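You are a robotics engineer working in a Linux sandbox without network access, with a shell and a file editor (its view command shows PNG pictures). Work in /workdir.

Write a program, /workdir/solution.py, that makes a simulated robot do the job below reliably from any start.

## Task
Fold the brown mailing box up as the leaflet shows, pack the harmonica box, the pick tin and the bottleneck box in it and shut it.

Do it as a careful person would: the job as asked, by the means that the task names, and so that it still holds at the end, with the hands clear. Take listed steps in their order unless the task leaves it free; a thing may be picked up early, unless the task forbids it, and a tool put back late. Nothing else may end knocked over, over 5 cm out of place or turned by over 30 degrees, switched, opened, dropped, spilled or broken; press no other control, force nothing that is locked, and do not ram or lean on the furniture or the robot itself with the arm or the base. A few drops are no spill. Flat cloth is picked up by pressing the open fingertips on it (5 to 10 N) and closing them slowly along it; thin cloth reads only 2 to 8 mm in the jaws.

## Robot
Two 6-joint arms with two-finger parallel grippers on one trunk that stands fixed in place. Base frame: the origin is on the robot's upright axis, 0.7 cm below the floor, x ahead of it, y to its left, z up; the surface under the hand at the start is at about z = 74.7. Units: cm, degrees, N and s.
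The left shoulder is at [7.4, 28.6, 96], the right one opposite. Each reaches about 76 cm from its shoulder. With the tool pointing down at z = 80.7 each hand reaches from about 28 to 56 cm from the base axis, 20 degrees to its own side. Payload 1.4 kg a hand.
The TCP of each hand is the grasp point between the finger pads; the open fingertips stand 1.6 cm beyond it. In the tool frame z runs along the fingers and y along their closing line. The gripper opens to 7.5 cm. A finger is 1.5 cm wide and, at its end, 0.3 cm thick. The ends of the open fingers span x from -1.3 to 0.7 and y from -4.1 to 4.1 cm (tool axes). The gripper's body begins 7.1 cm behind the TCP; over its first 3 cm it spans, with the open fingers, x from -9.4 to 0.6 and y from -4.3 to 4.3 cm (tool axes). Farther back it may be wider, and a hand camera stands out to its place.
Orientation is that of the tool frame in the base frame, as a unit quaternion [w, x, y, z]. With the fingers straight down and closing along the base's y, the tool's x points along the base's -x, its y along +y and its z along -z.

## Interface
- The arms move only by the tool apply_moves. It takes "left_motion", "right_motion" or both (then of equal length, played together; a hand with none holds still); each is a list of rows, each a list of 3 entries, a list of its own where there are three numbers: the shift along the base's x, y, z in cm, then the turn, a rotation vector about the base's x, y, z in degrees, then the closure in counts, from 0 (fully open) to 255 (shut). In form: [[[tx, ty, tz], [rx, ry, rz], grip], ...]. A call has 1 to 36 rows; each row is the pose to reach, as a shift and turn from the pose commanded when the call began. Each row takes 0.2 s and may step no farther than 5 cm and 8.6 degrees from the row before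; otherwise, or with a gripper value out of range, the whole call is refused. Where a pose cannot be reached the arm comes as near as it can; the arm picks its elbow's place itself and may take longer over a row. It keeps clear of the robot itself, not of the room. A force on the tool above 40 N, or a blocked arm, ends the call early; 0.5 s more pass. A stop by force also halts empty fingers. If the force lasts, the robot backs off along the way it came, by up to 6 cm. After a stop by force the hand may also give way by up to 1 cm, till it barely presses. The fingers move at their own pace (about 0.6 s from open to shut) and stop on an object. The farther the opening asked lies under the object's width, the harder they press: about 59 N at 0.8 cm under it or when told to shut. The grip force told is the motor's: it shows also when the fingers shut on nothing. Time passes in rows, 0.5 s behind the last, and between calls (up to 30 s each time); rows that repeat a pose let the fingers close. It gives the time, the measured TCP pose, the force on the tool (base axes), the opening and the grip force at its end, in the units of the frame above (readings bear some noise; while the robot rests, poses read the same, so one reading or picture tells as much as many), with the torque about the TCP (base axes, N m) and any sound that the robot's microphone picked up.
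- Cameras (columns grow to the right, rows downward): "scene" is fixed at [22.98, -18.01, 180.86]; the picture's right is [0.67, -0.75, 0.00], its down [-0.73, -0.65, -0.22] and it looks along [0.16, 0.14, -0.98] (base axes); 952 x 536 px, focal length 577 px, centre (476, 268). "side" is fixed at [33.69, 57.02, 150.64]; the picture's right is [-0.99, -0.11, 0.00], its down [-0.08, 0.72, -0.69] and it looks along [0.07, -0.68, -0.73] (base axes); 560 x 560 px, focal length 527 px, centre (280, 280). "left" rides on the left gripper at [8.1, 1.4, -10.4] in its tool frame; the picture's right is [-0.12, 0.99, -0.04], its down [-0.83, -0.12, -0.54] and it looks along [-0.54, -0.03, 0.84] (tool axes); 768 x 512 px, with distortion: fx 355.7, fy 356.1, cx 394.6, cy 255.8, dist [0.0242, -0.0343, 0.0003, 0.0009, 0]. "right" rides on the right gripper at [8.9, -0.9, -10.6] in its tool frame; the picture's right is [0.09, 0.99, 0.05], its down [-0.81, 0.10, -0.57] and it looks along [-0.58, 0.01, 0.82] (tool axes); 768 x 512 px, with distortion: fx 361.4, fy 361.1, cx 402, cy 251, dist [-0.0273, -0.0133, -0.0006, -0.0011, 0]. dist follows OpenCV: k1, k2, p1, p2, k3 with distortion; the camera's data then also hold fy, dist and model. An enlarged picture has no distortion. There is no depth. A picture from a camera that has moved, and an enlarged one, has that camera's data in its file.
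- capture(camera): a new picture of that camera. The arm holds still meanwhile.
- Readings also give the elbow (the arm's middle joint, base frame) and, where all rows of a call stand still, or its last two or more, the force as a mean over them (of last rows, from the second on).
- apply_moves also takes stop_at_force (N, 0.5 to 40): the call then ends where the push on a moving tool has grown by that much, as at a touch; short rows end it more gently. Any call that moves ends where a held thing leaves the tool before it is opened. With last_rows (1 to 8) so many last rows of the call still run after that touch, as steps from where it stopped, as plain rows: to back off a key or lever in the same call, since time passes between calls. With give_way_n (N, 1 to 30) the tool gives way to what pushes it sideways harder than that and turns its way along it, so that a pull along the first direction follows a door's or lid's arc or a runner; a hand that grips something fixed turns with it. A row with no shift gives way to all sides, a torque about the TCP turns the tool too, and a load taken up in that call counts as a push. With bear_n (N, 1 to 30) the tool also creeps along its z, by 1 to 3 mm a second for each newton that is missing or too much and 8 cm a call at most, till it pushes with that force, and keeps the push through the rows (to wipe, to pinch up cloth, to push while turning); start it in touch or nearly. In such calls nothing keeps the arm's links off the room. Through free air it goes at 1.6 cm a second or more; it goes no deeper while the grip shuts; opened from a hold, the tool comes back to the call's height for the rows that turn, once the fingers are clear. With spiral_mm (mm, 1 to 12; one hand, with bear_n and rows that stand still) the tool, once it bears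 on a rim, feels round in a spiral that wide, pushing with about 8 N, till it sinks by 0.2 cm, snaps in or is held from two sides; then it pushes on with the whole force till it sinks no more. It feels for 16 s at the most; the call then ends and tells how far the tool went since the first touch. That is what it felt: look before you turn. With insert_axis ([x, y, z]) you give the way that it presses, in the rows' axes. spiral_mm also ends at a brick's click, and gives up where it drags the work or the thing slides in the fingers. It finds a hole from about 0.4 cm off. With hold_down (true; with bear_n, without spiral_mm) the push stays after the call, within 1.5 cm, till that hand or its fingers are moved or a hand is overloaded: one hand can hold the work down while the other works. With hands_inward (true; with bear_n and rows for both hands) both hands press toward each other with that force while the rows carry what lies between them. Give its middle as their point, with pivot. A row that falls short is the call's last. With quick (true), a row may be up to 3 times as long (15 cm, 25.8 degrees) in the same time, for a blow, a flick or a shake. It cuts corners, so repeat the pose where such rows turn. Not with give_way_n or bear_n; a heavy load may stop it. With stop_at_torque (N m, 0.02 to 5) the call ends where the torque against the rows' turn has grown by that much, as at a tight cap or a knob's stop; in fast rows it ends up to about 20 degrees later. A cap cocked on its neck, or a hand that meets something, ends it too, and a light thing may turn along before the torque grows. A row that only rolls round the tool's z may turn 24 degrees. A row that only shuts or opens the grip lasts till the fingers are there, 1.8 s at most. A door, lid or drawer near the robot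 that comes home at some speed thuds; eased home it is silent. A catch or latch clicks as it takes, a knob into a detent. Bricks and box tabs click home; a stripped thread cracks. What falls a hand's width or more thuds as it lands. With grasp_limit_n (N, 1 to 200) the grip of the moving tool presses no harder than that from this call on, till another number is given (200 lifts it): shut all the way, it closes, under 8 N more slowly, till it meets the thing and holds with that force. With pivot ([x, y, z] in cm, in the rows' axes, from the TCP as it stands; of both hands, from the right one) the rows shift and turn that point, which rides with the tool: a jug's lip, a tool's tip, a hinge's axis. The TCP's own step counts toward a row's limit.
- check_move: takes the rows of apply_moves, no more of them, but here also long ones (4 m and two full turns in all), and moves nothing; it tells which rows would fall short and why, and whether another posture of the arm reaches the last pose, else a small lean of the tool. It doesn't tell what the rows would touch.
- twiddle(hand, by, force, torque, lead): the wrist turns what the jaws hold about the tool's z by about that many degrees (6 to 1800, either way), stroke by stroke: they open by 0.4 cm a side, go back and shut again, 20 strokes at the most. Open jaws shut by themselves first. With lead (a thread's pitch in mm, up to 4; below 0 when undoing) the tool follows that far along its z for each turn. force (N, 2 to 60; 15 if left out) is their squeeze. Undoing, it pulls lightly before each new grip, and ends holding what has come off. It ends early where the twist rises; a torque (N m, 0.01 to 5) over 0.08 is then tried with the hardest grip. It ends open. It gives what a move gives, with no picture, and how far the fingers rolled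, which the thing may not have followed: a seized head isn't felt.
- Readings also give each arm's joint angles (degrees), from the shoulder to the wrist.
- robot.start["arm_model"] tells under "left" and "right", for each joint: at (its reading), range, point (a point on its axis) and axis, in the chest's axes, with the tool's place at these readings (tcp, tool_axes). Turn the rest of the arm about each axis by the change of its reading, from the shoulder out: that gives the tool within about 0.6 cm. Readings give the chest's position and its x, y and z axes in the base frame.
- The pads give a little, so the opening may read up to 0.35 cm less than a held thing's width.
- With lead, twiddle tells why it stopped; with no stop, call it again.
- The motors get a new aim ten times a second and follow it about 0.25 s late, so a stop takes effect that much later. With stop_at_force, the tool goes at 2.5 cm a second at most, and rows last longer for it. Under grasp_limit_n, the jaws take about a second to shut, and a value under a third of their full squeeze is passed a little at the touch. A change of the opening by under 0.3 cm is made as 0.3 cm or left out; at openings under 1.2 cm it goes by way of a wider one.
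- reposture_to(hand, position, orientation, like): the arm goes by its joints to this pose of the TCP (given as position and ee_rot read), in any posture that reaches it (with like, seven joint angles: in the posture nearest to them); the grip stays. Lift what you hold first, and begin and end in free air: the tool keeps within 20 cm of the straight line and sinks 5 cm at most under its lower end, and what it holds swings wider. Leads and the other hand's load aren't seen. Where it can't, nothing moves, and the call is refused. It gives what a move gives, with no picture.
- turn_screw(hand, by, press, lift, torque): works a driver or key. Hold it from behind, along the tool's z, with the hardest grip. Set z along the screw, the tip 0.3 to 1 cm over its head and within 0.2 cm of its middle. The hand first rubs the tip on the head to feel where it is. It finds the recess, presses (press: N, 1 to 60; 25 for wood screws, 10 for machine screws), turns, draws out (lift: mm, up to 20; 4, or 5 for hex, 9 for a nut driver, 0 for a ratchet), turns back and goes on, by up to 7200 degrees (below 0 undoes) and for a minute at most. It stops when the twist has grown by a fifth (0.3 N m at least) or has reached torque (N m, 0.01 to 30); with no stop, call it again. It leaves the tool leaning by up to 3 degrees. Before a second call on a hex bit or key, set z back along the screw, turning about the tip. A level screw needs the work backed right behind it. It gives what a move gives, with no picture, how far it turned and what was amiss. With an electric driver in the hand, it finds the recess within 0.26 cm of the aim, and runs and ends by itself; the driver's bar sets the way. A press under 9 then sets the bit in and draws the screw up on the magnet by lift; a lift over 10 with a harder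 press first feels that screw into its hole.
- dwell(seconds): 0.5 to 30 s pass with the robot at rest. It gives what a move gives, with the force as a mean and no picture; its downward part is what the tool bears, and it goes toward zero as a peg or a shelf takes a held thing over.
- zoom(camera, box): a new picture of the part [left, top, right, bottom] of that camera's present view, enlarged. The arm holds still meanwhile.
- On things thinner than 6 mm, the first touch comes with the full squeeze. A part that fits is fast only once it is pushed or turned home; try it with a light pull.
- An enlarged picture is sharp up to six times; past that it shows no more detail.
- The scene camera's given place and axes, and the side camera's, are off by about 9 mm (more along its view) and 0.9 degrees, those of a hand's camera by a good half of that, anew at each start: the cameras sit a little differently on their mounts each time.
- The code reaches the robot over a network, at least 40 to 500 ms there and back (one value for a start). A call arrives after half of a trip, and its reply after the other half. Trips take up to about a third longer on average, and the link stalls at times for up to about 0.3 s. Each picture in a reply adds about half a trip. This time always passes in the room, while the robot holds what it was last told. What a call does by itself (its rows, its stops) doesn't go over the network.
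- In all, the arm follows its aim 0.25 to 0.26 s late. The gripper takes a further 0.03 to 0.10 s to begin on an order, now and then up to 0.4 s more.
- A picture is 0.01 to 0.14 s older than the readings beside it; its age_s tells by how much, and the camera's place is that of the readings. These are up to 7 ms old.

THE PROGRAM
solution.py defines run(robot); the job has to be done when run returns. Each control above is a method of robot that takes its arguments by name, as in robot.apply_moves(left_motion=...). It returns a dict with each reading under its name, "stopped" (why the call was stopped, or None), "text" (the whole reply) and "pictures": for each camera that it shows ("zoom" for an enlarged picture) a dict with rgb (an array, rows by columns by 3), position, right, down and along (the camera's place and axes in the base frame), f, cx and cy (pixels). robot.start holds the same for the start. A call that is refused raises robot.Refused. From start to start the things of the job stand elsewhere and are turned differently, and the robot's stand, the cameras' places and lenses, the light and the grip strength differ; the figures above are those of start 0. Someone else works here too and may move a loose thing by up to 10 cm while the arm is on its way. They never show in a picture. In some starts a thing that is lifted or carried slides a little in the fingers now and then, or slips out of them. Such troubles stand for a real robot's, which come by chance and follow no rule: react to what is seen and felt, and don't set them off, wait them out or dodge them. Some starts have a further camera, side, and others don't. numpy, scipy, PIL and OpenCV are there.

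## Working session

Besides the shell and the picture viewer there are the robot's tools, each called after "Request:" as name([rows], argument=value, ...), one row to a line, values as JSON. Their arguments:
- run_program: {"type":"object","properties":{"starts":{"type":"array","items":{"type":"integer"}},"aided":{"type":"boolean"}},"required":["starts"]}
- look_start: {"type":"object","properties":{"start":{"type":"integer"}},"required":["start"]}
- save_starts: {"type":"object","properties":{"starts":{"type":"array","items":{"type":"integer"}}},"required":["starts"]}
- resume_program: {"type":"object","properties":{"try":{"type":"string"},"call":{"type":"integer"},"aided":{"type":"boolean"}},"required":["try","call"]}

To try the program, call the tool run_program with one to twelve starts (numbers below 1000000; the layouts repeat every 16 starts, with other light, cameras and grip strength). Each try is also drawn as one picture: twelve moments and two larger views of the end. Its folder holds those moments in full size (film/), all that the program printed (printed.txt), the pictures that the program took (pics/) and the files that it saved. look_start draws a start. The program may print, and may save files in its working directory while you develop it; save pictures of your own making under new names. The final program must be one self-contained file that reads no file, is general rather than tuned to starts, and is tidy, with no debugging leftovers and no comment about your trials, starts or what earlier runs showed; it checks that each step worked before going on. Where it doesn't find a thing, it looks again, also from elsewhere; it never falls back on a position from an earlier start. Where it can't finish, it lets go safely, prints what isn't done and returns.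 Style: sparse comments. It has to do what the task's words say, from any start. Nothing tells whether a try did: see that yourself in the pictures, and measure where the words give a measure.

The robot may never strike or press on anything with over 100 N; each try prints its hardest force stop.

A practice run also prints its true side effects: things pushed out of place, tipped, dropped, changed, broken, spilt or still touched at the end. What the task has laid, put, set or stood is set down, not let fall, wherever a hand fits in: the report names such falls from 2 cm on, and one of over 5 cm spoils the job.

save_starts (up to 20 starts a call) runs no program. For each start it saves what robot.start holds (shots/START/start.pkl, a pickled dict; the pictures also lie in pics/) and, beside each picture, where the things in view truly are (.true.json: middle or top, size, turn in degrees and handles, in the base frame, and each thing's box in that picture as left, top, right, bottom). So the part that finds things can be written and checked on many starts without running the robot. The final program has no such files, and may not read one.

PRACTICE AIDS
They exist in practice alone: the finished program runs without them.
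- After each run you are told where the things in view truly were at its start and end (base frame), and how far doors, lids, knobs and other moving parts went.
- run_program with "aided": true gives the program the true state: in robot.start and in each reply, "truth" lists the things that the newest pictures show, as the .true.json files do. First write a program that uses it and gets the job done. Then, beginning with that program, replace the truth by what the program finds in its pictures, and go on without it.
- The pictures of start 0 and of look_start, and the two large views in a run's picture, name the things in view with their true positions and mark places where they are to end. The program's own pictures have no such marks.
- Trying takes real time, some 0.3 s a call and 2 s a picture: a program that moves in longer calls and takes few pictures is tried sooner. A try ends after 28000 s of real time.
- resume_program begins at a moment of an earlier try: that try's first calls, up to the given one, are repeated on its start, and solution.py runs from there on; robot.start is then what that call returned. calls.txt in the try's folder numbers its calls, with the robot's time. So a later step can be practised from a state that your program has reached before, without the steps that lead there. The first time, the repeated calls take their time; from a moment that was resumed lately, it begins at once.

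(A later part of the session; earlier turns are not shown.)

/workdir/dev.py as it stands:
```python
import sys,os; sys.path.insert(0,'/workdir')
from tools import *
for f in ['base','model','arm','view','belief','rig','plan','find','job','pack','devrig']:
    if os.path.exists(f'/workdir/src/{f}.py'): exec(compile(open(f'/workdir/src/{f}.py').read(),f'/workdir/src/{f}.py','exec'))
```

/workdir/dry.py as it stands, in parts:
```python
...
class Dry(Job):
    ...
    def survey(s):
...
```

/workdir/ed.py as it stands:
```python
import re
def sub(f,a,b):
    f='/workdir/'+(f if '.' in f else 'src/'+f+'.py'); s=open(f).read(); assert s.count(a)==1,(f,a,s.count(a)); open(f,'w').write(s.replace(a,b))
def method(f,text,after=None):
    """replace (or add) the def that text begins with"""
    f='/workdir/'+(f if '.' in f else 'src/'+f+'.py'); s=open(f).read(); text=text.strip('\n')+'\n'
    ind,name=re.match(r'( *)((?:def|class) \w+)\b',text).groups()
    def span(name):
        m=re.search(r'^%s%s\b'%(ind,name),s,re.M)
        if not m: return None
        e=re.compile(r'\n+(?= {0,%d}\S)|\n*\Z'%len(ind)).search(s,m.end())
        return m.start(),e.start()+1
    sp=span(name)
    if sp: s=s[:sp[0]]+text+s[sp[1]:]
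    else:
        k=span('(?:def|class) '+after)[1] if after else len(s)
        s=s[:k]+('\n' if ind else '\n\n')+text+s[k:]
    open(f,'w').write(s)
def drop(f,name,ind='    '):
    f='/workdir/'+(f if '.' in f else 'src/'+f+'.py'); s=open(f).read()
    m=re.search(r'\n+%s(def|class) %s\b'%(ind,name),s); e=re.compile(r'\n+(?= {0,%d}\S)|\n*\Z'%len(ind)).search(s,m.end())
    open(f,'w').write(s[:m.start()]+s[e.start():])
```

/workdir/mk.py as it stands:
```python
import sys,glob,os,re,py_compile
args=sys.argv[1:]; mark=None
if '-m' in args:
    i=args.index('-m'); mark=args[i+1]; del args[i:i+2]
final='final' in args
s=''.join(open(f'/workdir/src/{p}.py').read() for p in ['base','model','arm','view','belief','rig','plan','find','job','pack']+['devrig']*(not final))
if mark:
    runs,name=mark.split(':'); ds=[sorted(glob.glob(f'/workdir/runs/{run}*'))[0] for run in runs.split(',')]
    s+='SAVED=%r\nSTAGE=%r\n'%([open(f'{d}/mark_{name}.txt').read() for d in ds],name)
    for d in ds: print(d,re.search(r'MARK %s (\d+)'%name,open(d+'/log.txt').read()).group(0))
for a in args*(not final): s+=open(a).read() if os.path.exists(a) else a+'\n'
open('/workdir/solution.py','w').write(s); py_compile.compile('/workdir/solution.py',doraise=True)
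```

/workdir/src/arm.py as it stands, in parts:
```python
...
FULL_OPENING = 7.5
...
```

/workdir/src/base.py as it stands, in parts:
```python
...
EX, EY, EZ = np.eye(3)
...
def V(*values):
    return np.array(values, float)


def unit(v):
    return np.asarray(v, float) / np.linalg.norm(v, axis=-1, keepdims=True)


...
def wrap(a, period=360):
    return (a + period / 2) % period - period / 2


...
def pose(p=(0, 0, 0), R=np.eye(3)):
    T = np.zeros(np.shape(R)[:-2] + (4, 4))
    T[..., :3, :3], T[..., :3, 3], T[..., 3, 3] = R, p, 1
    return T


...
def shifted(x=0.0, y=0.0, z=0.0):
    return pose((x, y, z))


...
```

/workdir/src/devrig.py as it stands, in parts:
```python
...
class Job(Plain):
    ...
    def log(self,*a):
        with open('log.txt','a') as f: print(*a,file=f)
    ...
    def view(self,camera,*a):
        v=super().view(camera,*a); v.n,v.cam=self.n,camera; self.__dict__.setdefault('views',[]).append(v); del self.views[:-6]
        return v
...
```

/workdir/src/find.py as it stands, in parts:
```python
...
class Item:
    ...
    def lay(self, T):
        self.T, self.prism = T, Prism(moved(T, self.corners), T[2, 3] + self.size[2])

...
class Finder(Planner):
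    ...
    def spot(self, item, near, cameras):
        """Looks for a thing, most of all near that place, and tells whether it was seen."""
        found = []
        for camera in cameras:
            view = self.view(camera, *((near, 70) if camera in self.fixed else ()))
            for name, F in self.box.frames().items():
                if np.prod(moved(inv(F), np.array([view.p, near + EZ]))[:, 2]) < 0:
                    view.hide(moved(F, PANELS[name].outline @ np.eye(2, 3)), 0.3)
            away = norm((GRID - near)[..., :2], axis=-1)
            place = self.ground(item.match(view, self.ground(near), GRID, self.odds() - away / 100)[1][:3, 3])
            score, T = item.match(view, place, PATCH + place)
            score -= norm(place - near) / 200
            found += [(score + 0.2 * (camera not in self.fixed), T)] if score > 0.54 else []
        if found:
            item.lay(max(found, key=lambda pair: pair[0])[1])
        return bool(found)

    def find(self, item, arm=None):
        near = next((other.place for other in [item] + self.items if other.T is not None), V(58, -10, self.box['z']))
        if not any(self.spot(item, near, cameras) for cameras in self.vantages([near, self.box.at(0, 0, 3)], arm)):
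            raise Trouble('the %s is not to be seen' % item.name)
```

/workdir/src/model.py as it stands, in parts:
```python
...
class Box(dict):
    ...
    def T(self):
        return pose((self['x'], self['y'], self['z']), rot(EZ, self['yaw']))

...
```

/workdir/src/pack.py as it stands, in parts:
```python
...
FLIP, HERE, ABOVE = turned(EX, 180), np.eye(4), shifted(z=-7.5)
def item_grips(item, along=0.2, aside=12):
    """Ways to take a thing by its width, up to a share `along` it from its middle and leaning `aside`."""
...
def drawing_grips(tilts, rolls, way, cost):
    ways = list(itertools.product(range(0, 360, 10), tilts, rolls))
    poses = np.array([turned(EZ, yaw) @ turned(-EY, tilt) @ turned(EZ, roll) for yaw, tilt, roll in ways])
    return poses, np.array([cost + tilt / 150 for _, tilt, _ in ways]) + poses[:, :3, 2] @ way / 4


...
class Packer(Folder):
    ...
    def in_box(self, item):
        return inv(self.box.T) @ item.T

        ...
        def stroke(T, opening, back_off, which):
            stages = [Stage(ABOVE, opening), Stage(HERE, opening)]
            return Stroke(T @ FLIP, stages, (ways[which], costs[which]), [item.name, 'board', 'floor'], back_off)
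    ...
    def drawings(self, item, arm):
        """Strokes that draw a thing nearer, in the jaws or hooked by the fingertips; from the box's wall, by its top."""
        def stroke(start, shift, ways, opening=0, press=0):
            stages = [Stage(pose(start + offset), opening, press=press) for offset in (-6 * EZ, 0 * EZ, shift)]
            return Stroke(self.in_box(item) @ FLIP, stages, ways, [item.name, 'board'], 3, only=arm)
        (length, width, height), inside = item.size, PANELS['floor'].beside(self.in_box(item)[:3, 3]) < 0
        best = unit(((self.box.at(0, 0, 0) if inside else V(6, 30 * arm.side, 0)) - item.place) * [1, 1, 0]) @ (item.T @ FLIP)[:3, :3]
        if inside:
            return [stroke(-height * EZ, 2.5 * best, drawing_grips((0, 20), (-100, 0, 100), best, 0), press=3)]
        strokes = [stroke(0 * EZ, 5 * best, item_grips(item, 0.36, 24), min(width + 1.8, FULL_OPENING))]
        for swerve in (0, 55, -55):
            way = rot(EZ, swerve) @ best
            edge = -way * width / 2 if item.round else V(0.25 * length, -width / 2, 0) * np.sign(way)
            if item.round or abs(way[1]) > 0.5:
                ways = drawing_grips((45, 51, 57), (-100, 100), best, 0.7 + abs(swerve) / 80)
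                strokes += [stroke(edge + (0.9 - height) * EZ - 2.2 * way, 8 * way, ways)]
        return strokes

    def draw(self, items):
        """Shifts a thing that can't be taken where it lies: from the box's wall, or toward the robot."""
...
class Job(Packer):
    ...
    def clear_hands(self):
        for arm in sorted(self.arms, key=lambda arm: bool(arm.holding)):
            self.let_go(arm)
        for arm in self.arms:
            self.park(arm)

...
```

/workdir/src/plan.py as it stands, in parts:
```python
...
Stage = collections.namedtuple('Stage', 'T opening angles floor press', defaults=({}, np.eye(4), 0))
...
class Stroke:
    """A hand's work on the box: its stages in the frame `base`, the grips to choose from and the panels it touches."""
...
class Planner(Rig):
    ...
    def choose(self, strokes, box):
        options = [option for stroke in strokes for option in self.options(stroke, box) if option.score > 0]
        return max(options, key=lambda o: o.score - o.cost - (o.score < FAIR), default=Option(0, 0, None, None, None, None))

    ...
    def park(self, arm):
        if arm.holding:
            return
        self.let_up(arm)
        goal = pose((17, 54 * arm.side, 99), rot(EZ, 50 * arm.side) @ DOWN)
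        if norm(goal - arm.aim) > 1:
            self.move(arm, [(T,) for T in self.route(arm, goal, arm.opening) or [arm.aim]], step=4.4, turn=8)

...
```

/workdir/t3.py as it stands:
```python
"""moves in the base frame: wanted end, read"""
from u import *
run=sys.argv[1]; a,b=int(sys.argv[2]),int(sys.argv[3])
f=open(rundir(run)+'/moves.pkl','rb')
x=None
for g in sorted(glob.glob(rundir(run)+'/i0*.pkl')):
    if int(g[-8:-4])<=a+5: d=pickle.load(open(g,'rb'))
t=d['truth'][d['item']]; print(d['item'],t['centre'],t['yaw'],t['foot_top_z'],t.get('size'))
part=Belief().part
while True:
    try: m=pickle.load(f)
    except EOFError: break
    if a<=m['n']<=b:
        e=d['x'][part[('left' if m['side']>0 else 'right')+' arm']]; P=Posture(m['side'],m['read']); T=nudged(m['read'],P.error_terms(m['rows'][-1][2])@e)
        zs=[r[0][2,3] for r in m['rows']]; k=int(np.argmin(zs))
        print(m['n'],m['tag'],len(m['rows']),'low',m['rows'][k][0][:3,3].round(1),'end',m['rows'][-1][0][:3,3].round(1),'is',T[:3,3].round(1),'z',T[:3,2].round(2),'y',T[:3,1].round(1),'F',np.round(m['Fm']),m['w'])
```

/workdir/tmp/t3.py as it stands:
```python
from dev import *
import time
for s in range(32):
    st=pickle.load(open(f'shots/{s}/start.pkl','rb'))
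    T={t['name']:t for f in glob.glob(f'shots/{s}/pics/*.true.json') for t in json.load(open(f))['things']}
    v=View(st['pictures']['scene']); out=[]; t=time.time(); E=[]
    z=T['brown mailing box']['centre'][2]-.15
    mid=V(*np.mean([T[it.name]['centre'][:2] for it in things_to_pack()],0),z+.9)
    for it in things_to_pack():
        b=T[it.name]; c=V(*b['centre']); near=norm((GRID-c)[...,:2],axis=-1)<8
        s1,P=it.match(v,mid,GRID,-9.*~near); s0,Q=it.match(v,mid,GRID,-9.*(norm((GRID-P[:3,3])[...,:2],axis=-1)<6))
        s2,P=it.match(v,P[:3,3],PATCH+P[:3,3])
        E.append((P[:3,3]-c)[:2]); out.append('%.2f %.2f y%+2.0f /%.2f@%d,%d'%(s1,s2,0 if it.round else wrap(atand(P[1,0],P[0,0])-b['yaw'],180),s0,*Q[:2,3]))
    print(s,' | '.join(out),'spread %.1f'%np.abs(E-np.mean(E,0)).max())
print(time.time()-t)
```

View /workdir/tmp/v.png

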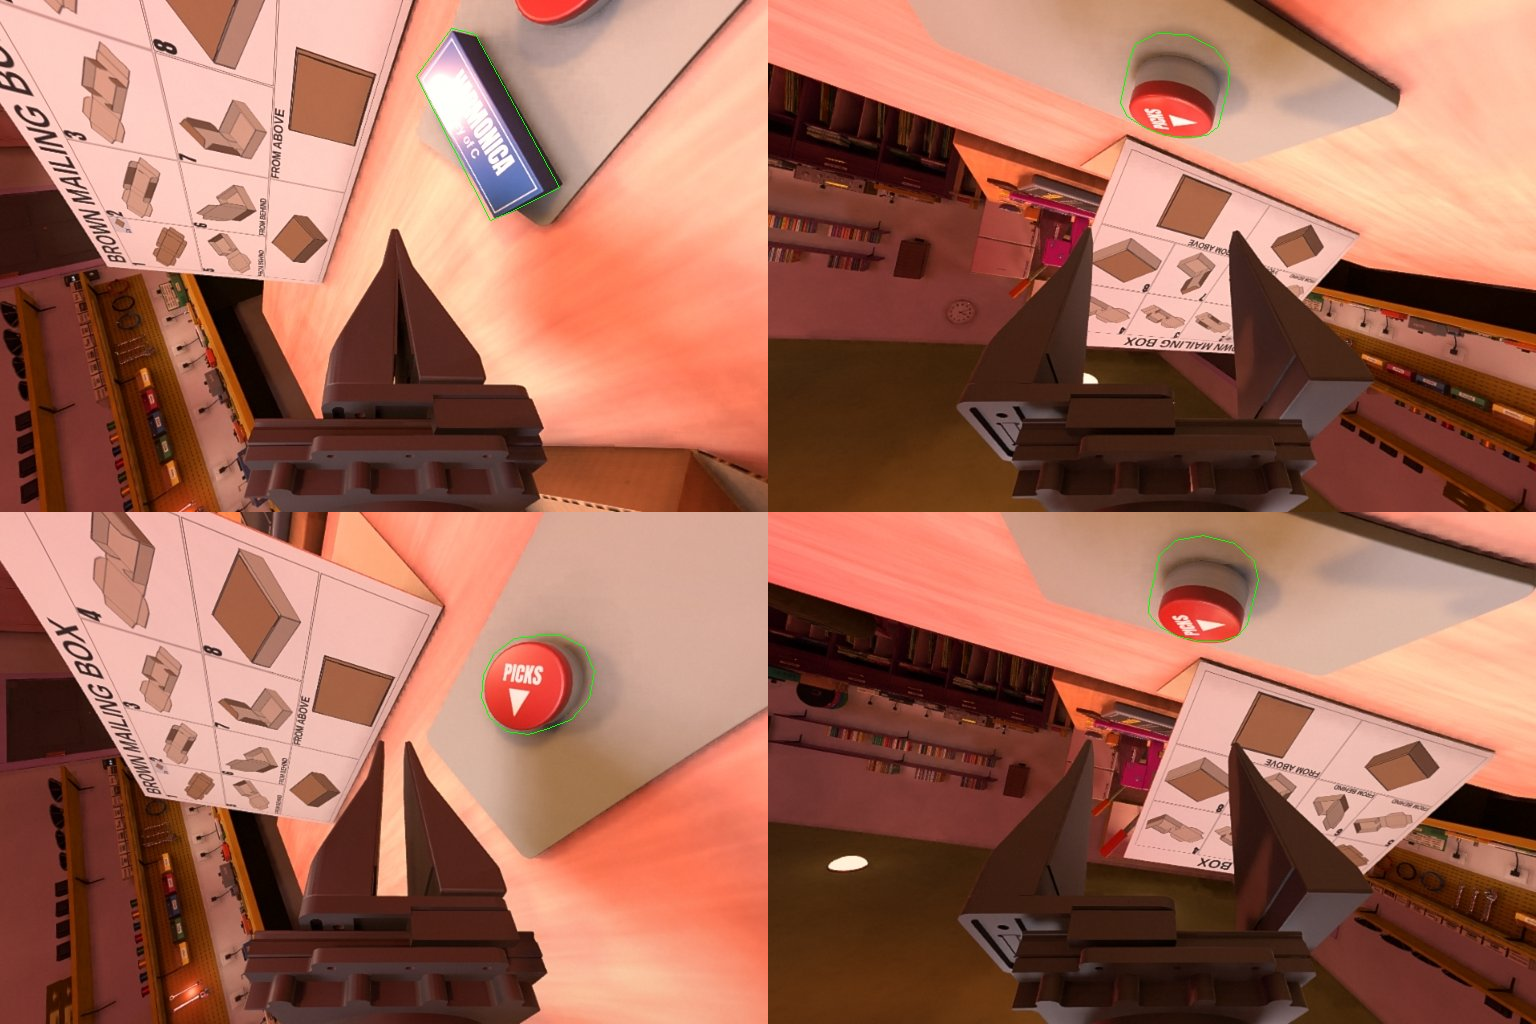

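```bash
cd /workdir && cat > tmp/e.py <<'EOF'
from ed import *
sub('find',"""            found += [(score + 0.2 * (camera not in self.fixed), T)] if score > 0.54 else []
        if found:
            item.lay(max(found, key=lambda pair: pair[0])[1])
        return bool(found)
""","""            slant = (place - view.p)[:2] / (view.p - place - item.size)[2]
            sureness = inv(np.outer(slant, slant) + np.eye(2) * (1 if camera in self.fixed else 0.15))
            found += [(score + 0.2 * (camera not in self.fixed), T, sureness)] if score > 0.54 else []
        if found:
            best = max(found, key=lambda sighting: sighting[0])[1]
            weights, shifts = zip(*[(W, W @ (T - best)[:2, 3]) for _, T, W in found if norm((T - best)[:3, 3]) < 3])
            item.lay(shifted(*inv(sum(weights)) @ sum(shifts)) @ best)
        return bool(found)
""")
sub('pack',"""        strokes = [stroke(0 * EZ, 5 * best, item_grips(item, 0.36, 24), min(width + 1.8, FULL_OPENING))]
""","""        strokes = [stroke(0 * EZ, 5 * best, item_grips(item, 0.36, 24), min(width + 1.8, FULL_OPENING))]
        near = best * (1 if item.round else V(length / 2 - 1.8, 0, 0)) - height * EZ
        strokes += [stroke(near, 5 * best, drawing_grips((40, 46, 52, 58), (-100, 0, 100), best, 0), press=3)]
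""")
EOF
./py tmp/e.py; ls exp | tail -30 | tr '\n' ' '; cat src/arm.py
```

```text
common.py e1.py e10.py e11.py e12.py e13.py e14.py e15.py e16.py e17.py e18.py e19.py e2.py e20.py e21.py e22.py e3.py e4.py e5.py e6.py e7.py e8.py e9.py 

# ---------------------------------------------------------------- the arms
# A hand's place is always that of the middle between its fingertips.

TIP = V(-0.25, 0, 1.6)
WRIST = V(-4.4, 0, -16.67) - TIP
UPPER_ARM, FOREARM, WRIST_LINK, ELBOW_KINK = 26.4, 25.23, 7.4, 13.76
FULL_OPENING = 7.5
JOINT_STIFFNESS = V(80, 80, 80, 10, 10, 10)
NO_PUSH = np.zeros(6)


def force(f, lever=(0, 0, 0)):
    return np.r_[f, np.cross(lever, f)]


def nudged(T, shift):
    return pose(T[:3, 3] + shift[3:], from_rotvec(shift[:3]) @ T[:3, :3])


def between(T, goal):
    return np.r_[rotvec((goal @ inv(T))[:3, :3]), (goal - T)[:3, 3]]


def hand_pose(side, q):
    q = np.moveaxis(q, -1, 0)[..., None]
    out, n = EX * cosd(q[0]) + EY * sind(q[0]), EY * cosd(q[0]) - EX * sind(q[0])
    upper, fore, d = (out * sind(a) + EZ * cosd(a) for a in (q[1], q[1] + q[2] - ELBOW_KINK, q[1] + q[2] + q[3]))
    z, x0 = d * cosd(q[4]) - n * sind(q[4]), np.cross(n, d)
    x = x0 * cosd(q[5]) + np.cross(z, x0) * sind(q[5])
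    R = np.stack([x, np.cross(z, x), z], -1)
    return pose(V(6, 30 * side, 96) + 2 * out + UPPER_ARM * upper + FOREARM * fore + WRIST_LINK * d - R @ WRIST, R)


class Posture:
    """The joints of an arm whose hand has the pose `T`, which may be a stack of poses."""

    def __init__(self, side, T):
        root, (tip, R) = V(6, 30 * side, 96), split(T)
        wrist, z = tip + R @ WRIST, R[..., 2]
        out = unit((wrist - root) * [1, 1, 0])
        n = np.cross(EZ, out)
        d = unit(z - n * dot(z, n)[..., None])
        shoulder, knuckle = root + 2 * out, wrist - WRIST_LINK * d
        r, h = dot(knuckle - shoulder, out), (knuckle - shoulder)[..., 2]
        self.stretch = np.hypot(r, h)
        c = np.clip((self.stretch ** 2 - UPPER_ARM ** 2 - FOREARM ** 2) / (2 * UPPER_ARM * FOREARM), -1, 1)
        q2 = atand(r, h) - atand(FOREARM * np.sqrt(1 - c * c), UPPER_ARM + FOREARM * c)
        q3 = np.degrees(np.arccos(c)) + ELBOW_KINK
        q4 = wrap(atand(dot(d, out), d[..., 2]) - q2 - q3)
        q5 = -np.degrees(np.arcsin(dot(z, n)))
        x0 = np.cross(n, d)
        q6 = atand(dot(np.cross(x0, R[..., 0]), z), dot(x0, R[..., 0]))
        self.q = np.stack([atand(out[..., 1], out[..., 0]), q2, q3, q4, q5, q6], -1)
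        elbow = shoulder + UPPER_ARM * (out * sind(q2)[..., None] + EZ * cosd(q2)[..., None])
        self.side, self.T, self.tip, self.R, self.down = side, T, tip, R, d
        self.points, self.axes = [root, shoulder, elbow, knuckle, wrist, wrist], [EZ, n, n, n, x0, z]

    def margin(self, zeros=0):
        """Degrees left to the nearest end of a joint."""
        q = np.abs(self.q - zeros)
        return np.min([(50.6 - self.stretch) * 5, 170 - q[..., 2], 87 - q[..., 3], 84 - q[..., 4], 117 - q[..., 5]], 0)

    def links(self):
        """The arm above the hand as (end, end, radius)."""
        _, shoulder, elbow, knuckle, wrist, _ = self.points
        return [(shoulder, elbow, 4.5), (elbow, knuckle, 4.0), (knuckle, wrist, 3.8), (wrist, wrist - 7 * self.axes[4], 3.4)]

    def joint_effects(self):
        return np.array([np.r_[a, np.radians(np.cross(a, self.tip - p))] for a, p in zip(self.axes, self.points)]).T

    def torques(self, push):
        """The joints' torques for a push, given as force (N) and moment (N cm) about the fingertips."""
        return np.stack([dot(a, np.cross(self.tip - p, push[:3]) + push[3:]) for a, p in zip(self.axes, self.points)], -1) / 100

    def pushing(self, push):
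        """The pose to ask for so that the soft joints give that push at this one."""
        return hand_pose(self.side, self.q + np.degrees(self.torques(push) / JOINT_STIFFNESS))

    def error_terms(self, push=NO_PUSH):
        """How the hand's true place depends on the joints' zeros, their sag, their play and the arm's seat."""
        _, shoulder, elbow, knuckle, wrist, _ = self.points
        masses = [(1.3, (shoulder + elbow) / 2), (0.9, (elbow + knuckle) / 2),
                  (0.45, knuckle + 5 * self.down - 5 * self.axes[4]), (0.35, wrist + 3 * self.axes[5]),
                  (0.7, self.tip + self.R @ V(-3.95, 0, -9.1))]
        load = V(0, *[0.098 * sum(m * (c - self.points[j]) for m, c in masses[j - 1:]) @ np.cross(self.axes[j], EZ)
                      for j in range(1, 6)]) - self.torques(push)
        J = self.joint_effects()
        return np.hstack([J, (J * load)[:, 1:5], (J * np.tanh(load / V(1, 1, 1, 0.1, 0.05, 1)))[:, 3:5], np.eye(6)])


ARM_ERROR = np.r_[np.zeros(6), 0.03, 0.04, 0.25, 0.25, 0.22, 0.05, np.zeros(6)]
ARM_DOUBT = np.r_[0.6, 0.8, 0.6, 2.0, 1.8, 1.8, 0.03, 0.04, 0.1, 0.1, 0.08, 0.05, [0.15] * 3, [0.15] * 3]
JOINT_SCATTER = V(0.14, 0.04, 0.07, 0.12, 0.12, 0.25)


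def block(xs, ys, zs):
    return list(itertools.product(xs, ys, zs))


def hand_pieces(opening, camera):
    """The hand as convex pieces, in tool axes from the fingertips: four of the fingers, then body and camera."""
    pieces = []
    for s in (1, -1):
        def ys(thickness):
            return s * opening / 2, s * (opening / 2 + thickness)
        middle = block((-5.0, 0.75), ys(1.5), [-4.9])
        pieces += [block((-0.55, 0.55), ys(0.25), [0]) + middle,
                   middle + block([-9.15], ys(2.2), [-6.3]) + block((-9.15, 0.85), ys(2.5), [-8.2])]
    wide = max(4.3, opening / 2 + 2.5)
    pieces += [block((-9.15, 0.85), (-wide, wide), (-8.0, -10.8)), block((-9.0, -1.2), (-3, 3), (-10.8, -16)),
               np.array(block((-1.5, 1.5), (-1.3, 1.3), (-1.6, 1.4))) + camera + V(0.5, 0, -0.6),
               np.array(block((-9.5, 0), (-0.7, 0.7), (-1.2, 0))) + camera]
    return [np.array(p, float) for p in pieces]


def hand_balls(opening, camera):
    """The hand as balls (x, y, z, radius), which are the more generous the farther they are from the fingertips."""
    balls = []
    for depth in (0.25, 0.9, 1.6, 2.4, 3.3, 4.4, 5.7, 7.2):
        r = np.interp(depth, [0, 4.9, 8.2], [0.13, 0.75, 1.25])
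        xs = np.linspace(np.interp(depth, [0, 4.9, 6.3], [-0.55, -5.0, -9.15]) + r, 0.65 - r, 3 + (depth > 5))
        balls += [(*c, r) for c in block(xs, (-opening / 2 - r, opening / 2 + r), [-depth])]
    wide = max(4.3, opening / 2 + 2.5) - 1.5
    balls += [(*c, 1.6) for c in block((-7.7, -4.2, -0.7), np.linspace(-wide, wide, 4), [-9.4])]
    balls += [(-5, 0, -13, 3.7), (*(camera + V(0.5, 0, -0.7)), 1.9)] + [(*(camera - V(x, 0, 0.6)), 0.9) for x in (2.5, 5)]
    balls = np.array(balls)
    balls[:, 3] += 0.06 * norm(balls[:, :3] * [1, 0, 1], axis=1)
    return balls


class Arm:
    holding = None

    def __init__(self, name, start):
        self.name, self.side = name, 1 if name == 'left' else -1
        self.error = ARM_ERROR
        self.read(start)
        self.wanted = self.sent = self.reading
        self.wanted_opening, self.push, self.astray = self.opening, NO_PUSH, False
        self.camera = (inv(self.reading) @ V(*start['pictures'][name]['position'], 1))[:3]

    def read(self, reply):
        w, x, y, z = reply[self.name + '_ee_rot']
        self.reading = pose(reply[self.name + '_position'], Rotation.from_quat([x, y, z, w]).as_matrix()) @ pose(TIP)
        self.force = V(*reply.get(self.name + '_mean force', reply[self.name + '_contact_force']))
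        self.opening = reply[self.name + '_grip_width']

    def shift(self, T, push):
        return Posture(self.side, T).error_terms(push) @ self.error

    def truly(self, T):
        return nudged(T, self.shift(T, self.push))

    def as_read(self, T, push):
        return nudged(T, -self.shift(nudged(T, -self.shift(T, push)), push))

    @property
    def pose(self):
        return self.truly(self.reading)

    @property
    def tip(self):
        return self.pose[:3, 3]

    @property
    def aim(self):
        return self.truly(self.wanted)

    @property
    def empty(self):
        return self.opening < 0.08

    def bulk(self, posture):
        """The whole arm as a few large balls: their middles and radii."""
        hand = np.array([(0, 0, -1, 1.5), (-2, 0, -5, 3.5), (-4, 0, -10, 5), (*self.camera, 2)])
        links = [(a + (b - a) * u, r) for (a, b, r), n in zip(posture.links(), (3, 5, 1, 2)) for u in np.linspace(1, 0, n, False)]
        middles = np.concatenate([moved(posture.T, hand[:, :3]), np.stack([c for c, _ in links], -2)], -2)
        return middles, np.r_[hand[:, 3], [r for _, r in links]]

    def ease(self, T):
        """How well poses keep from the joints' ends, the robot's shelf and its shoulders: 1 is ample, 0 is not at all."""
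        posture = Posture(self.side, T)
        hand = moved(T, np.array([(-1.9, 0, -2.7), (-3.8, 0, -7.2), self.camera]))
        P = np.concatenate([hand, np.stack(posture.points[3:5], -2)], -2)
        shelf = norm(np.maximum(np.abs(P - V(0, 0, 81.7)) - V(14, 41, 0.8), 0), axis=-1)
        seats = norm(np.maximum(np.abs(np.abs(P) - V(6, 30, 91.4)) - V(0, 0, 6.4), 0), axis=-1) - 3.5
        body = (np.minimum(shelf, seats) - V(8.4, 10.5, 5.8, 9, 7)).min(-1)
        return np.minimum((posture.margin(self.error[:6]) - 2) / 10, body / 3)
```

```bash
cd /workdir && grep -n "near = best" src/pack.py && cat > exp/e23.py <<'EOF'
def run(robot):
    g=Job(robot); g.survey(); rng=np.random.default_rng(int(g.fixed['scene'].p0[0]*1000))
    for item in g.items+[g.items[1]]:
        roll=[(0,),(-100,100)][rng.integers(2)]; press=rng.choice([2,5]); off=rng.choice([0.3,1])
        def drawings(item,arm):
            (length,width,height)=item.size
            best=unit((V(6,30*arm.side,0)-item.place)*[1,1,0])@(item.T@FLIP)[:3,:3]
            near=off*best*(1 if item.round else V(length/2-1.8,0,0))-height*EZ
            stages=[Stage(pose(near+o),0,press=press) for o in(-6*EZ,0*EZ,3.5*best)]
            return [Stroke(g.in_box(item)@FLIP,stages,drawing_grips((40,46,52,58),roll,best,0),[item.name,'board'],3,only=arm)]
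        g.drawings=drawings
        g.find(item); t0=dict(g.truth[item.name]); o=g.choose(drawings(item,g.left)+drawings(item,g.right),g.box)
        try: g.draw([item])
        except Trouble as e: g.log('RES',item.name[:4],roll,e); g.clear_hands(); continue
        t1=g.truth[item.name]; d=V(*t1['centre'])-t0['centre']; u=(V(6,30*o.arm.side,0)-t0['centre'])*[1,1,0]
        g.log('RES',item.name[:4],'roll',roll[0],'press',press,'off',off,'tilt %.0f'%np.degrees(np.arccos(o.grip[2,2])),'score %.2f'%o.score,'reach %.1f'%norm(u),'gain %.1f'%(d@unit(u)),'of %.1f'%norm(d),'turn',wrap(t1['yaw']-t0['yaw']),'tilt',t1['tilt'])
        g.park(o.arm)
EOF
python3 mk.py exp/e23.py
```

```text
139:        near = best * (1 if item.round else V(length / 2 - 1.8, 0, 0)) - height * EZ
```

Request:
run_program(starts=[29,13,22,28], aided=true)

```text
start 29: the program ran to its end; ended at 172 s after 100 calls; force stops 0; side effects: none; picture: runs/089_start29/film.png
truly, at the start (base frame, cm): brown mailing box middle [41.3, 11.0, 74.8], turned 160.0 degrees; harmonica box middle [72.6, -12.1, 76.9], turned 165.0 degrees; brown mailing box inside top [41.2, 10.8, 75.0], turned 160.0 degrees; pick tin middle [74.0, -19.9, 76.6], turned -129.0 degrees; bottleneck box middle [74.0, -28.2, 77.1], turned -24.0 degrees; brown mailing box right back ear middle [26.7, 4.0, 74.8], turned to 0.0 degrees (shut 90.0, open 0.0); brown mailing box right side middle [30.8, 14.9, 74.8], turned to -0.0 degrees (shut 90.0, open 0.0); teal band t-shirt middle [44.1, -51.4, 77.9], its own corners (two of the hem, then the upper outer ends) [[36.2, -52.2, 74.8], [43.4, -51.0, 74.8], [49.5, -61.0, 74.8], [38.2, -44.0, 74.8]], the middle of its top edge [52.6, -53.2, 75.2], 20%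 lying open; brown mailing box back wall middle [37.2, 0.0, 74.8], turned to -0.0 degrees (shut 90.0, open 0.0); brown mailing box right lid wing middle [23.6, -7.3, 74.8], turned to 0.0 degrees (shut 90.0, open 0.0); brown mailing box lid middle [33.3, -10.5, 74.8], turned to -0.0 degrees (shut 90.0, open 0.0); brown mailing box right front ear middle [34.9, 25.9, 74.8], turned to -0.0 degrees (shut 90.0, open 0.0); brown mailing box front wall middle [45.4, 22.0, 74.8], turned to -0.0 degrees (shut 90.0, open 0.0); brown mailing box left back ear middle [47.7, -3.9, 74.8], turned to 0.0 degrees (shut 90.0, open 0.0); brown mailing box lid flap middle [29.6, -20.6, 74.8], turned to 0.0 degrees (shut 90.0, open 0.0); brown mailing box left side middle [51.8, 7.1, 74.8], turned to -0.0 degrees (shut 90.0, open 0.0)
truly, at the end (base frame, cm): brown mailing box middle [41.3, 11.0, 74.8], turned 160.0 degrees; harmonica box middle [72.3, -12.2, 76.9], turned 166.0 degrees; brown mailing box inside top [41.2, 10.8, 75.0], turned 160.0 degrees; pick tin middle [74.3, -19.8, 76.6], turned -131.0 degrees; bottleneck box middle [66.5, -31.4, 76.2], turned -84.0 degrees; teal band t-shirt middle [44.1, -51.4, 77.9], its own corners (two of the hem, then the upper outer ends) [[36.2, -52.2, 74.8], [43.4, -51.0, 74.8], [49.5, -61.0, 74.8], [38.2, -44.0, 74.8]], the middle of its top edge [52.6, -53.2, 75.2], 20% lying open; brown mailing box right front ear middle [34.9, 25.9, 74.8], turned to -0.0 degrees (shut 90.0, open 0.0); brown mailing box lid flap middle [29.6, -20.6, 74.8], turned to 0.0 degrees (shut 90.0, open 0.0)
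truly, parts that move: brown mailing box right back ear turns from 90 (shut) to 0 (open) degrees: 0 at the start, 0 to 0 on the way, 0 at the end; brown mailing box right side turns from 90 (shut) to 0 (open) degrees: -0 at the start, -0 to -0 on the way, -0 at the end; brown mailing box back wall turns from 90 (shut) to 0 (open) degrees: -0 at the start, -0 to -0 on the way, -0 at the end; brown mailing box right lid wing turns from 90 (shut) to 0 (open) degrees: 0 at the start, 0 to 0 on the way, 0 at the end; brown mailing box lid turns from 90 (shut) to 0 (open) degrees: -0 at the start, -0 to -0 on the way, -0 at the end; brown mailing box right front ear turns from 90 (shut) to 0 (open) degrees: -0 at the start, -0 to -0 on the way, -0 at the end; brown mailing box front wall turns from 90 (shut) to 0 (open) degrees: -0 at the start, -0 to -0 on the way, -0 at the end; brown mailing box left back ear turns from 90 (shut) to 0 (open) degrees: 0 at the start, 0 to 0 on the way, 0 at the end

start 13: the program ran to its end; ended at 151 s after 100 calls; force stops 0; side effects: none; picture: runs/089_start13/film.png
truly, at the start (base frame, cm): brown mailing box middle [41.3, 11.0, 74.8], turned 160.0 degrees; harmonica box middle [72.6, -12.1, 76.9], turned 165.0 degrees; brown mailing box inside top [41.2, 10.8, 75.0], turned 160.0 degrees; pick tin middle [74.0, -19.9, 76.6], turned -129.0 degrees; bottleneck box middle [74.0, -28.2, 77.1], turned -24.0 degrees; brown mailing box right side middle [30.8, 14.9, 74.8], turned to -0.0 degrees (shut 90.0, open 0.0); brown mailing box right back ear middle [26.7, 4.0, 74.8], turned to 0.0 degrees (shut 90.0, open 0.0); brown mailing box back wall middle [37.2, 0.0, 74.8], turned to -0.0 degrees (shut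 90.0, open 0.0); brown mailing box right front ear middle [34.9, 25.9, 74.8], turned to -0.0 degrees (shut 90.0, open 0.0); brown mailing box right lid wing middle [23.6, -7.3, 74.8], turned to 0.0 degrees (shut 90.0, open 0.0); brown mailing box front wall middle [45.4, 22.0, 74.8], turned to -0.0 degrees (shut 90.0, open 0.0); brown mailing box lid middle [33.3, -10.5, 74.8], turned to -0.0 degrees (shut 90.0, open 0.0); teal band t-shirt middle [44.1, -51.4, 77.9], its own corners (two of the hem, then the upper outer ends) [[36.2, -52.2, 74.8], [43.4, -51.0, 74.8], [49.5, -61.0, 74.8], [38.2, -44.0, 74.8]], the middle of its top edge [52.6, -53.2, 75.2], 20% lying open; brown mailing box left side middle [51.8, 7.1, 74.8], turned to -0.0 degrees (shut 90.0, open 0.0); brown mailing box left back ear middle [47.7, -3.9, 74.8], turned to 0.0 degrees (shut 90.0, open 0.0); brown mailing box wall top middle [46.4, 24.7, 74.8], turned to -0.0 degrees (shut 90.0, open 0.0)
truly, at the end (base frame, cm): brown mailing box middle [41.3, 11.0, 74.8], turned 160.0 degrees; harmonica box middle [72.6, -12.1, 76.9], turned 165.0 degrees; brown mailing box inside top [41.2, 10.8, 75.0], turned 160.0 degrees; pick tin middle [74.1, -19.9, 76.6], turned -129.0 degrees; bottleneck box middle [74.0, -28.2, 77.1], turned -24.0 degrees; teal band t-shirt middle [44.1, -51.4, 77.9], its own corners (two of the hem, then the upper outer ends) [[36.2, -52.2, 74.8], [43.4, -51.0, 74.8], [49.5, -61.0, 74.8], [38.2, -44.0, 74.8]], the middle of its top edge [52.6, -53.2, 75.2], 20% lying open; brown mailing box right front ear middle [34.9, 25.9, 74.8], turned to -0.0 degrees (shut 90.0, open 0.0); brown mailing box lid flap middle [29.6, -20.6, 74.8], turned to 0.0 degrees (shut 90.0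, open 0.0)
truly, parts that move: brown mailing box right side turns from 90 (shut) to 0 (open) degrees: -0 at the start, -0 to -0 on the way, -0 at the end; brown mailing box right back ear turns from 90 (shut) to 0 (open) degrees: 0 at the start, 0 to 0 on the way, 0 at the end; brown mailing box back wall turns from 90 (shut) to 0 (open) degrees: -0 at the start, -0 to -0 on the way, -0 at the end; brown mailing box right front ear turns from 90 (shut) to 0 (open) degrees: -0 at the start, -0 to -0 on the way, -0 at the end; brown mailing box right lid wing turns from 90 (shut) to 0 (open) degrees: 0 at the start, 0 to 0 on the way, 0 at the end; brown mailing box front wall turns from 90 (shut) to 0 (open) degrees: -0 at the start, -0 to -0 on the way, -0 at the end; brown mailing box lid turns from 90 (shut) to 0 (open) degrees: -0 at the start, -0 to -0 on the way, -0 at the end; brown mailing box left side turns from 90 (shut) to 0 (open) degrees: -0 at the start, -0 to -0 on the way, -0 at the end

start 22: the program ran to its end; ended at 140 s after 98 calls; force stops 0; side effects: none; picture: runs/089_start22/film.png
truly, at the start (base frame, cm): brown mailing box middle [41.5, 11.0, 75.0], turned 147.0 degrees; harmonica box middle [71.6, -26.1, 77.0], turned -93.0 degrees; brown mailing box inside top [41.4, 10.8, 75.1], turned 147.0 degrees; pick tin middle [65.6, -30.9, 76.9], turned -159.0 degrees; bottleneck box middle [57.6, -28.3, 77.2], turned -118.0 degrees; brown mailing box right side middle [32.2, 17.2, 75.0], turned to 0.0 degrees (shut 90.0, open 0.0); brown mailing box right back ear middle [25.8, 7.4, 75.0], turned to 0.0 degrees (shut 90.0, open 0.0); brown mailing box back wall middle [35.1, 1.2, 75.0], turned to -0.0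 degrees (shut 90.0, open 0.0); brown mailing box lid flap middle [23.0, -17.1, 75.0], turned to 0.0 degrees (shut 90.0, open 0.0); brown mailing box left lid wing middle [37.2, -14.1, 75.0], turned to 0.0 degrees (shut 90.0, open 0.0); brown mailing box lid middle [28.9, -8.2, 75.0], turned to -0.0 degrees (shut 90.0, open 0.0); brown mailing box right front ear middle [38.6, 27.0, 75.0], turned to -0.0 degrees (shut 90.0, open 0.0); brown mailing box right lid wing middle [20.2, -2.8, 75.0], turned to 0.0 degrees (shut 90.0, open 0.0); brown mailing box front wall middle [48.0, 20.8, 75.0], turned to -0.0 degrees (shut 90.0, open 0.0); brown mailing box left side middle [50.9, 4.8, 75.0], turned to -0.0 degrees (shut 90.0, open 0.0); brown mailing box left back ear middle [44.5, -4.9, 75.0], turned to 0.0 degrees (shut 90.0, open 0.0)
truly, at the end (base frame, cm): brown mailing box middle [41.5, 11.0, 75.0], turned 147.0 degrees; harmonica box middle [71.6, -26.1, 77.0], turned -93.0 degrees; brown mailing box inside top [41.4, 10.8, 75.1], turned 147.0 degrees; pick tin middle [65.6, -31.0, 76.9], turned -160.0 degrees; bottleneck box middle [57.6, -28.4, 77.2], turned -118.0 degrees; teal band t-shirt middle [32.2, -49.1, 78.0], its own corners (two of the hem, then the upper outer ends) [[24.3, -48.6, 75.0], [31.6, -48.7, 75.0], [36.0, -59.5, 74.9], [27.7, -40.8, 74.9]], the middle of its top edge [40.3, -52.3, 75.3], 20% lying open; brown mailing box right front ear middle [38.6, 27.0, 75.0], turned to -0.0 degrees (shut 90.0, open 0.0)
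truly, parts that move: brown mailing box right side turns from 90 (shut) to 0 (open) degrees: 0 at the start, 0 to 0 on the way, 0 at the end; brown mailing box right back ear turns from 90 (shut) to 0 (open) degrees: 0 at the start, 0 to 0 on the way, 0 at the end; brown mailing box back wall turns from 90 (shut) to 0 (open) degrees: -0 at the start, -0 to -0 on the way, -0 at the end; brown mailing box lid flap turns from 90 (shut) to 0 (open) degrees: 0 at the start, 0 to 0 on the way, 0 at the end; brown mailing box left lid wing turns from 90 (shut) to 0 (open) degrees: 0 at the start, 0 to 0 on the way, 0 at the end; brown mailing box lid turns from 90 (shut) to 0 (open) degrees: -0 at the start, -0 to -0 on the way, -0 at the end; brown mailing box right front ear turns from 90 (shut) to 0 (open) degrees: -0 at the start, -0 to -0 on the way, -0 at the end; brown mailing box right lid wing turns from 90 (shut) to 0 (open) degrees: 0 at the start, 0 to 0 on the way, 0 at the end

start 28: the program ran to its end; ended at 148 s after 100 calls; force stops 0; side effects: none; picture: runs/089_start28/film.png
truly, at the start (base frame, cm): brown mailing box middle [48.3, 5.5, 73.2], turned 9.0 degrees; harmonica box middle [74.6, -37.8, 75.2], turned 9.0 degrees; brown mailing box inside top [48.3, 5.7, 73.3], turned 9.0 degrees; pick tin middle [71.1, -30.6, 75.1], turned 124.0 degrees; bottleneck box middle [70.8, -21.1, 75.6], turned 47.0 degrees; brown mailing box left side middle [37.2, 3.7, 73.2], turned to 0.0 degrees (shut 90.0, open 0.0); brown mailing box left back ear middle [35.3, 15.2, 73.2], turned to 0.0 degrees (shut 90.0, open 0.0); brown mailing box left front ear middle [39.1, -7.9, 73.2], turned to -0.0 degrees (shut 90.0, open 0.0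); brown mailing box back wall middle [46.4, 17.1, 73.2], turned to -0.0 degrees (shut 90.0, open 0.0); brown mailing box left lid wing middle [34.5, 26.8, 73.2], turned to 0.0 degrees (shut 90.0, open 0.0); teal band t-shirt middle [38.6, -56.1, 76.2], its own corners (two of the hem, then the upper outer ends) [[30.7, -55.9, 73.2], [38.0, -55.7, 73.2], [42.7, -66.4, 73.1], [33.8, -48.0, 73.1]], the middle of its top edge [46.8, -59.1, 73.5], 20% lying open; brown mailing box front wall middle [50.2, -6.1, 73.2], turned to -0.0 degrees (shut 90.0, open 0.0); brown mailing box wall top middle [50.6, -8.9, 73.2], turned to -0.0 degrees (shut 90.0, open 0.0); brown mailing box lid middle [44.6, 28.1, 73.2], turned to 0.0 degrees (shut 90.0, open 0.0); brown mailing box inner wall middle [51.1, -11.7, 73.2], turned to -0.0 degrees (shut 90.0, open 0.0); brown mailing box right side middle [59.3, 7.3, 73.2], turned to 0.0 degrees (shut 90.0, open 0.0)
truly, at the end (base frame, cm): brown mailing box middle [48.3, 5.5, 73.2], turned 9.0 degrees; harmonica box middle [74.6, -37.8, 75.2], turned 9.0 degrees; brown mailing box inside top [48.3, 5.7, 73.3], turned 9.0 degrees; pick tin middle [71.2, -30.2, 75.1], turned 137.0 degrees; bottleneck box middle [70.8, -21.1, 75.6], turned 47.0 degrees; teal band t-shirt middle [38.6, -56.1, 76.2], its own corners (two of the hem, then the upper outer ends) [[30.7, -55.9, 73.2], [38.0, -55.7, 73.2], [42.7, -66.4, 73.1], [33.8, -48.0, 73.1]], the middle of its top edge [46.8, -59.1, 73.5], 20% lying open; brown mailing box lid flap middle [42.8, 38.7, 73.2], turned to 0.0 degrees (shut 90.0, open 0.0); brown mailing box left lid wing middle [34.5, 26.8, 73.2], turned to 0.0 degrees (shut 90.0, open 0.0)
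truly, parts that move: brown mailing box left side turns from 90 (shut) to 0 (open) degrees: 0 at the start, 0 to 0 on the way, 0 at the end; brown mailing box left back ear turns from 90 (shut) to 0 (open) degrees: 0 at the start, 0 to 0 on the way, 0 at the end; brown mailing box left front ear turns from 90 (shut) to 0 (open) degrees: -0 at the start, -0 to -0 on the way, -0 at the end; brown mailing box back wall turns from 90 (shut) to 0 (open) degrees: -0 at the start, -0 to -0 on the way, -0 at the end; brown mailing box left lid wing turns from 90 (shut) to 0 (open) degrees: 0 at the start, 0 to 0 on the way, 0 at the end; brown mailing box front wall turns from 90 (shut) to 0 (open) degrees: -0 at the start, -0 to -0 on the way, -0 at the end; brown mailing box wall top turns from 90 (shut) to 0 (open) degrees: -0 at the start, -0 to -0 on the way, -0 at the end; brown mailing box lid turns from 90 (shut) to 0 (open) degrees: 0 at the start, 0 to 0 on the way, 0 at the end
```

```bash
cd /workdir && grep -h RES runs/089_*/log.txt; ./py t3.py 089_start22 34 50 | cut -c1-150 | tail -7; grep -h "spot.*+sc" runs/089_*/log.txt | sed 's/.*spot//; s/\[.*err//' | tr '\n' ';'; python3 tools.py -r 089_start29 -n 'n>97' -c 2 -H 450
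```

```text
RES harm roll 0 press 5 off 1.0 tilt 52 score 1.00 reach 69.0 gain 0.0 of 0.0 turn 0.0 tilt 0
RES pick roll -100 press 2 off 1.0 tilt 46 score 1.00 reach 68.7 gain 0.0 of 0.0 turn 0.0 tilt 0
RES bott roll 0 press 5 off 1.0 tilt 52 score 1.00 reach 68.0 gain 0.0 of 0.0 turn 0.0 tilt 0
RES pick roll 0 press 2 off 1.0 tilt 52 score 0.54 reach 68.7 gain -0.1 of 0.1 turn 0.0 tilt 0
RES harm roll 0 press 5 off 0.3 tilt 52 score 0.11 reach 65.7 gain 0.0 of 0.0 turn 0.0 tilt 0
RES pick roll -100 press 2 off 0.3 tilt 40 score 0.62 reach 59.6 gain 0.0 of 0.0 turn -1.0 tilt 0
RES bott roll 0 press 5 off 1.0 tilt 40 score 1.00 reach 51.6 gain 0.0 of 0.1 turn 1.0 tilt 0
RES pick roll 0 press 5 off 0.3 tilt 40 score 1.00 reach 59.6 gain -0.0 of 0.1 turn 0.0 tilt 0
RES harm roll 0 press 5 off 1.0 tilt 52 score 1.00 reach 69.0 gain 0.0 of 0.0 turn 0.0 tilt 0
RES pick roll -100 press 2 off 0.3 tilt 40 score 1.00 reach 65.1 gain -0.1 of 0.1 turn 3.0 tilt 0
RES bott roll 0 press 2 off 0.3 tilt 52 score 1.00 reach 65.4 gain 0.0 of 0.0 turn 0.0 tilt 0
RES pick roll -100 press 2 off 0.3 tilt 40 score 1.00 reach 65.2 gain 0.0 of 0.4 turn 10.0 tilt 0
RES harm roll -100 press 5 off 0.3 tilt 46 score 1.00 reach 69.0 gain 0.3 of 0.3 turn 1.0 tilt 0
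RES pick roll 0 press 2 off 0.3 tilt 52 score 0.25 reach 68.7 gain -0.1 of 0.1 turn 0.0 tilt 0
RES bott roll -100 press 5 off 1.0 tilt 46 score 1.00 reach 68.0 gain 7.6 of 8.2 turn -60.0 tilt 180
RES pick roll -100 press 2 off 1.0 tilt 46 score 0.98 reach 68.8 gain -0.2 of 0.2 turn -2.0 tilt 0
42 draw 2 low [ 72.2 -25.1  81.9] end [ 72.2 -25.1  81.9] is [ 72.  -25.1  82.1] z [ 0.72 -0.31 -0.62] y [ 0.4  0.9 -0. ] F [-14.  -2.  -0.] 0.0
43 draw 1 low [ 72.4 -25.2  81.8] end [ 72.4 -25.2  81.8] is [ 72.4 -25.1  82.1] z [ 0.73 -0.31 -0.61] y [ 0.4  0.9 -0. ] F [-7. -1.  0.] 0.0
44 draw 1 low [ 72.2 -25.2  81.7] end [ 72.2 -25.2  81.7] is [ 72.2 -25.1  81.6] z [ 0.72 -0.31 -0.62] y [ 0.4  0.9 -0. ] F [ 2.  1. -0.] 0.0
45 draw 5 low [ 72.2 -25.1  78.4] end [ 72.2 -25.1  78.4] is [ 72.2 -25.1  78.8] z [ 0.73 -0.31 -0.61] y [ 0.4  0.9 -0. ] F [-3. -1.  1.] 0.0
46 draw 7 low [ 72.2 -25.1  78.4] end [ 72.2 -25.1  78.4] is [ 72.4 -25.   78.8] z [ 0.74 -0.3  -0.61] y [0.4 0.9 0. ] F [0. 0. 5.] 0.0
47 draw 7 low [ 71.5 -25.2  78.4] end [ 68.7 -25.4  78.4] is [ 67.5 -25.5  76.3] z [ 0.69 -0.3  -0.66] y [ 0.4  0.9 -0. ] F [7. 1. 1.] 0.0
48 draw 8 low [ 68.7 -25.4  78.4] end [ 68.7 -25.4  86.4] is [ 68.6 -25.3  85.8] z [ 0.73 -0.29 -0.62] y [ 0.4  0.9 -0. ] F [ 0. -1. -1.] 0.0
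 harm ri+sc  [0.5 1.  0.6] -1 ; pick ri+sc  [0.1 0.5 0.6]  ; bott ri+sc  [0.3 0.4 0.6] +2 ; pick ri+sc  [0.2 0.4 0.6]  ; harm ri+sc  [0.6 1.1 0.1] +1 ; pick ri+sc  [0.7 0.7 0.1]  ; bott ri+sc  [0.4 0.4 0.1] -1 ; pick ri+sc  [0.8 0.4 0.1]  ; harm ri+sc  [-0.   0.6  0.4] -2 ; pick ri+sc  [0.2 0.7 0.4]  ; bott ri+sc  [0.2 0.7 0.4] +0 ; pick ri+sc  [0.2 0.6 0.4]  ; harm ri+sc  [0.5 0.6 0.6] +2 ; pick ri+sc  [-0.3  0.5  0.6]  ; bott ri+sc  [0.2 0.4 0.6] +2 ; pick ri+sc  [0.3 0.6 0.6]  ;/workdir/runs/089_start29 2
```

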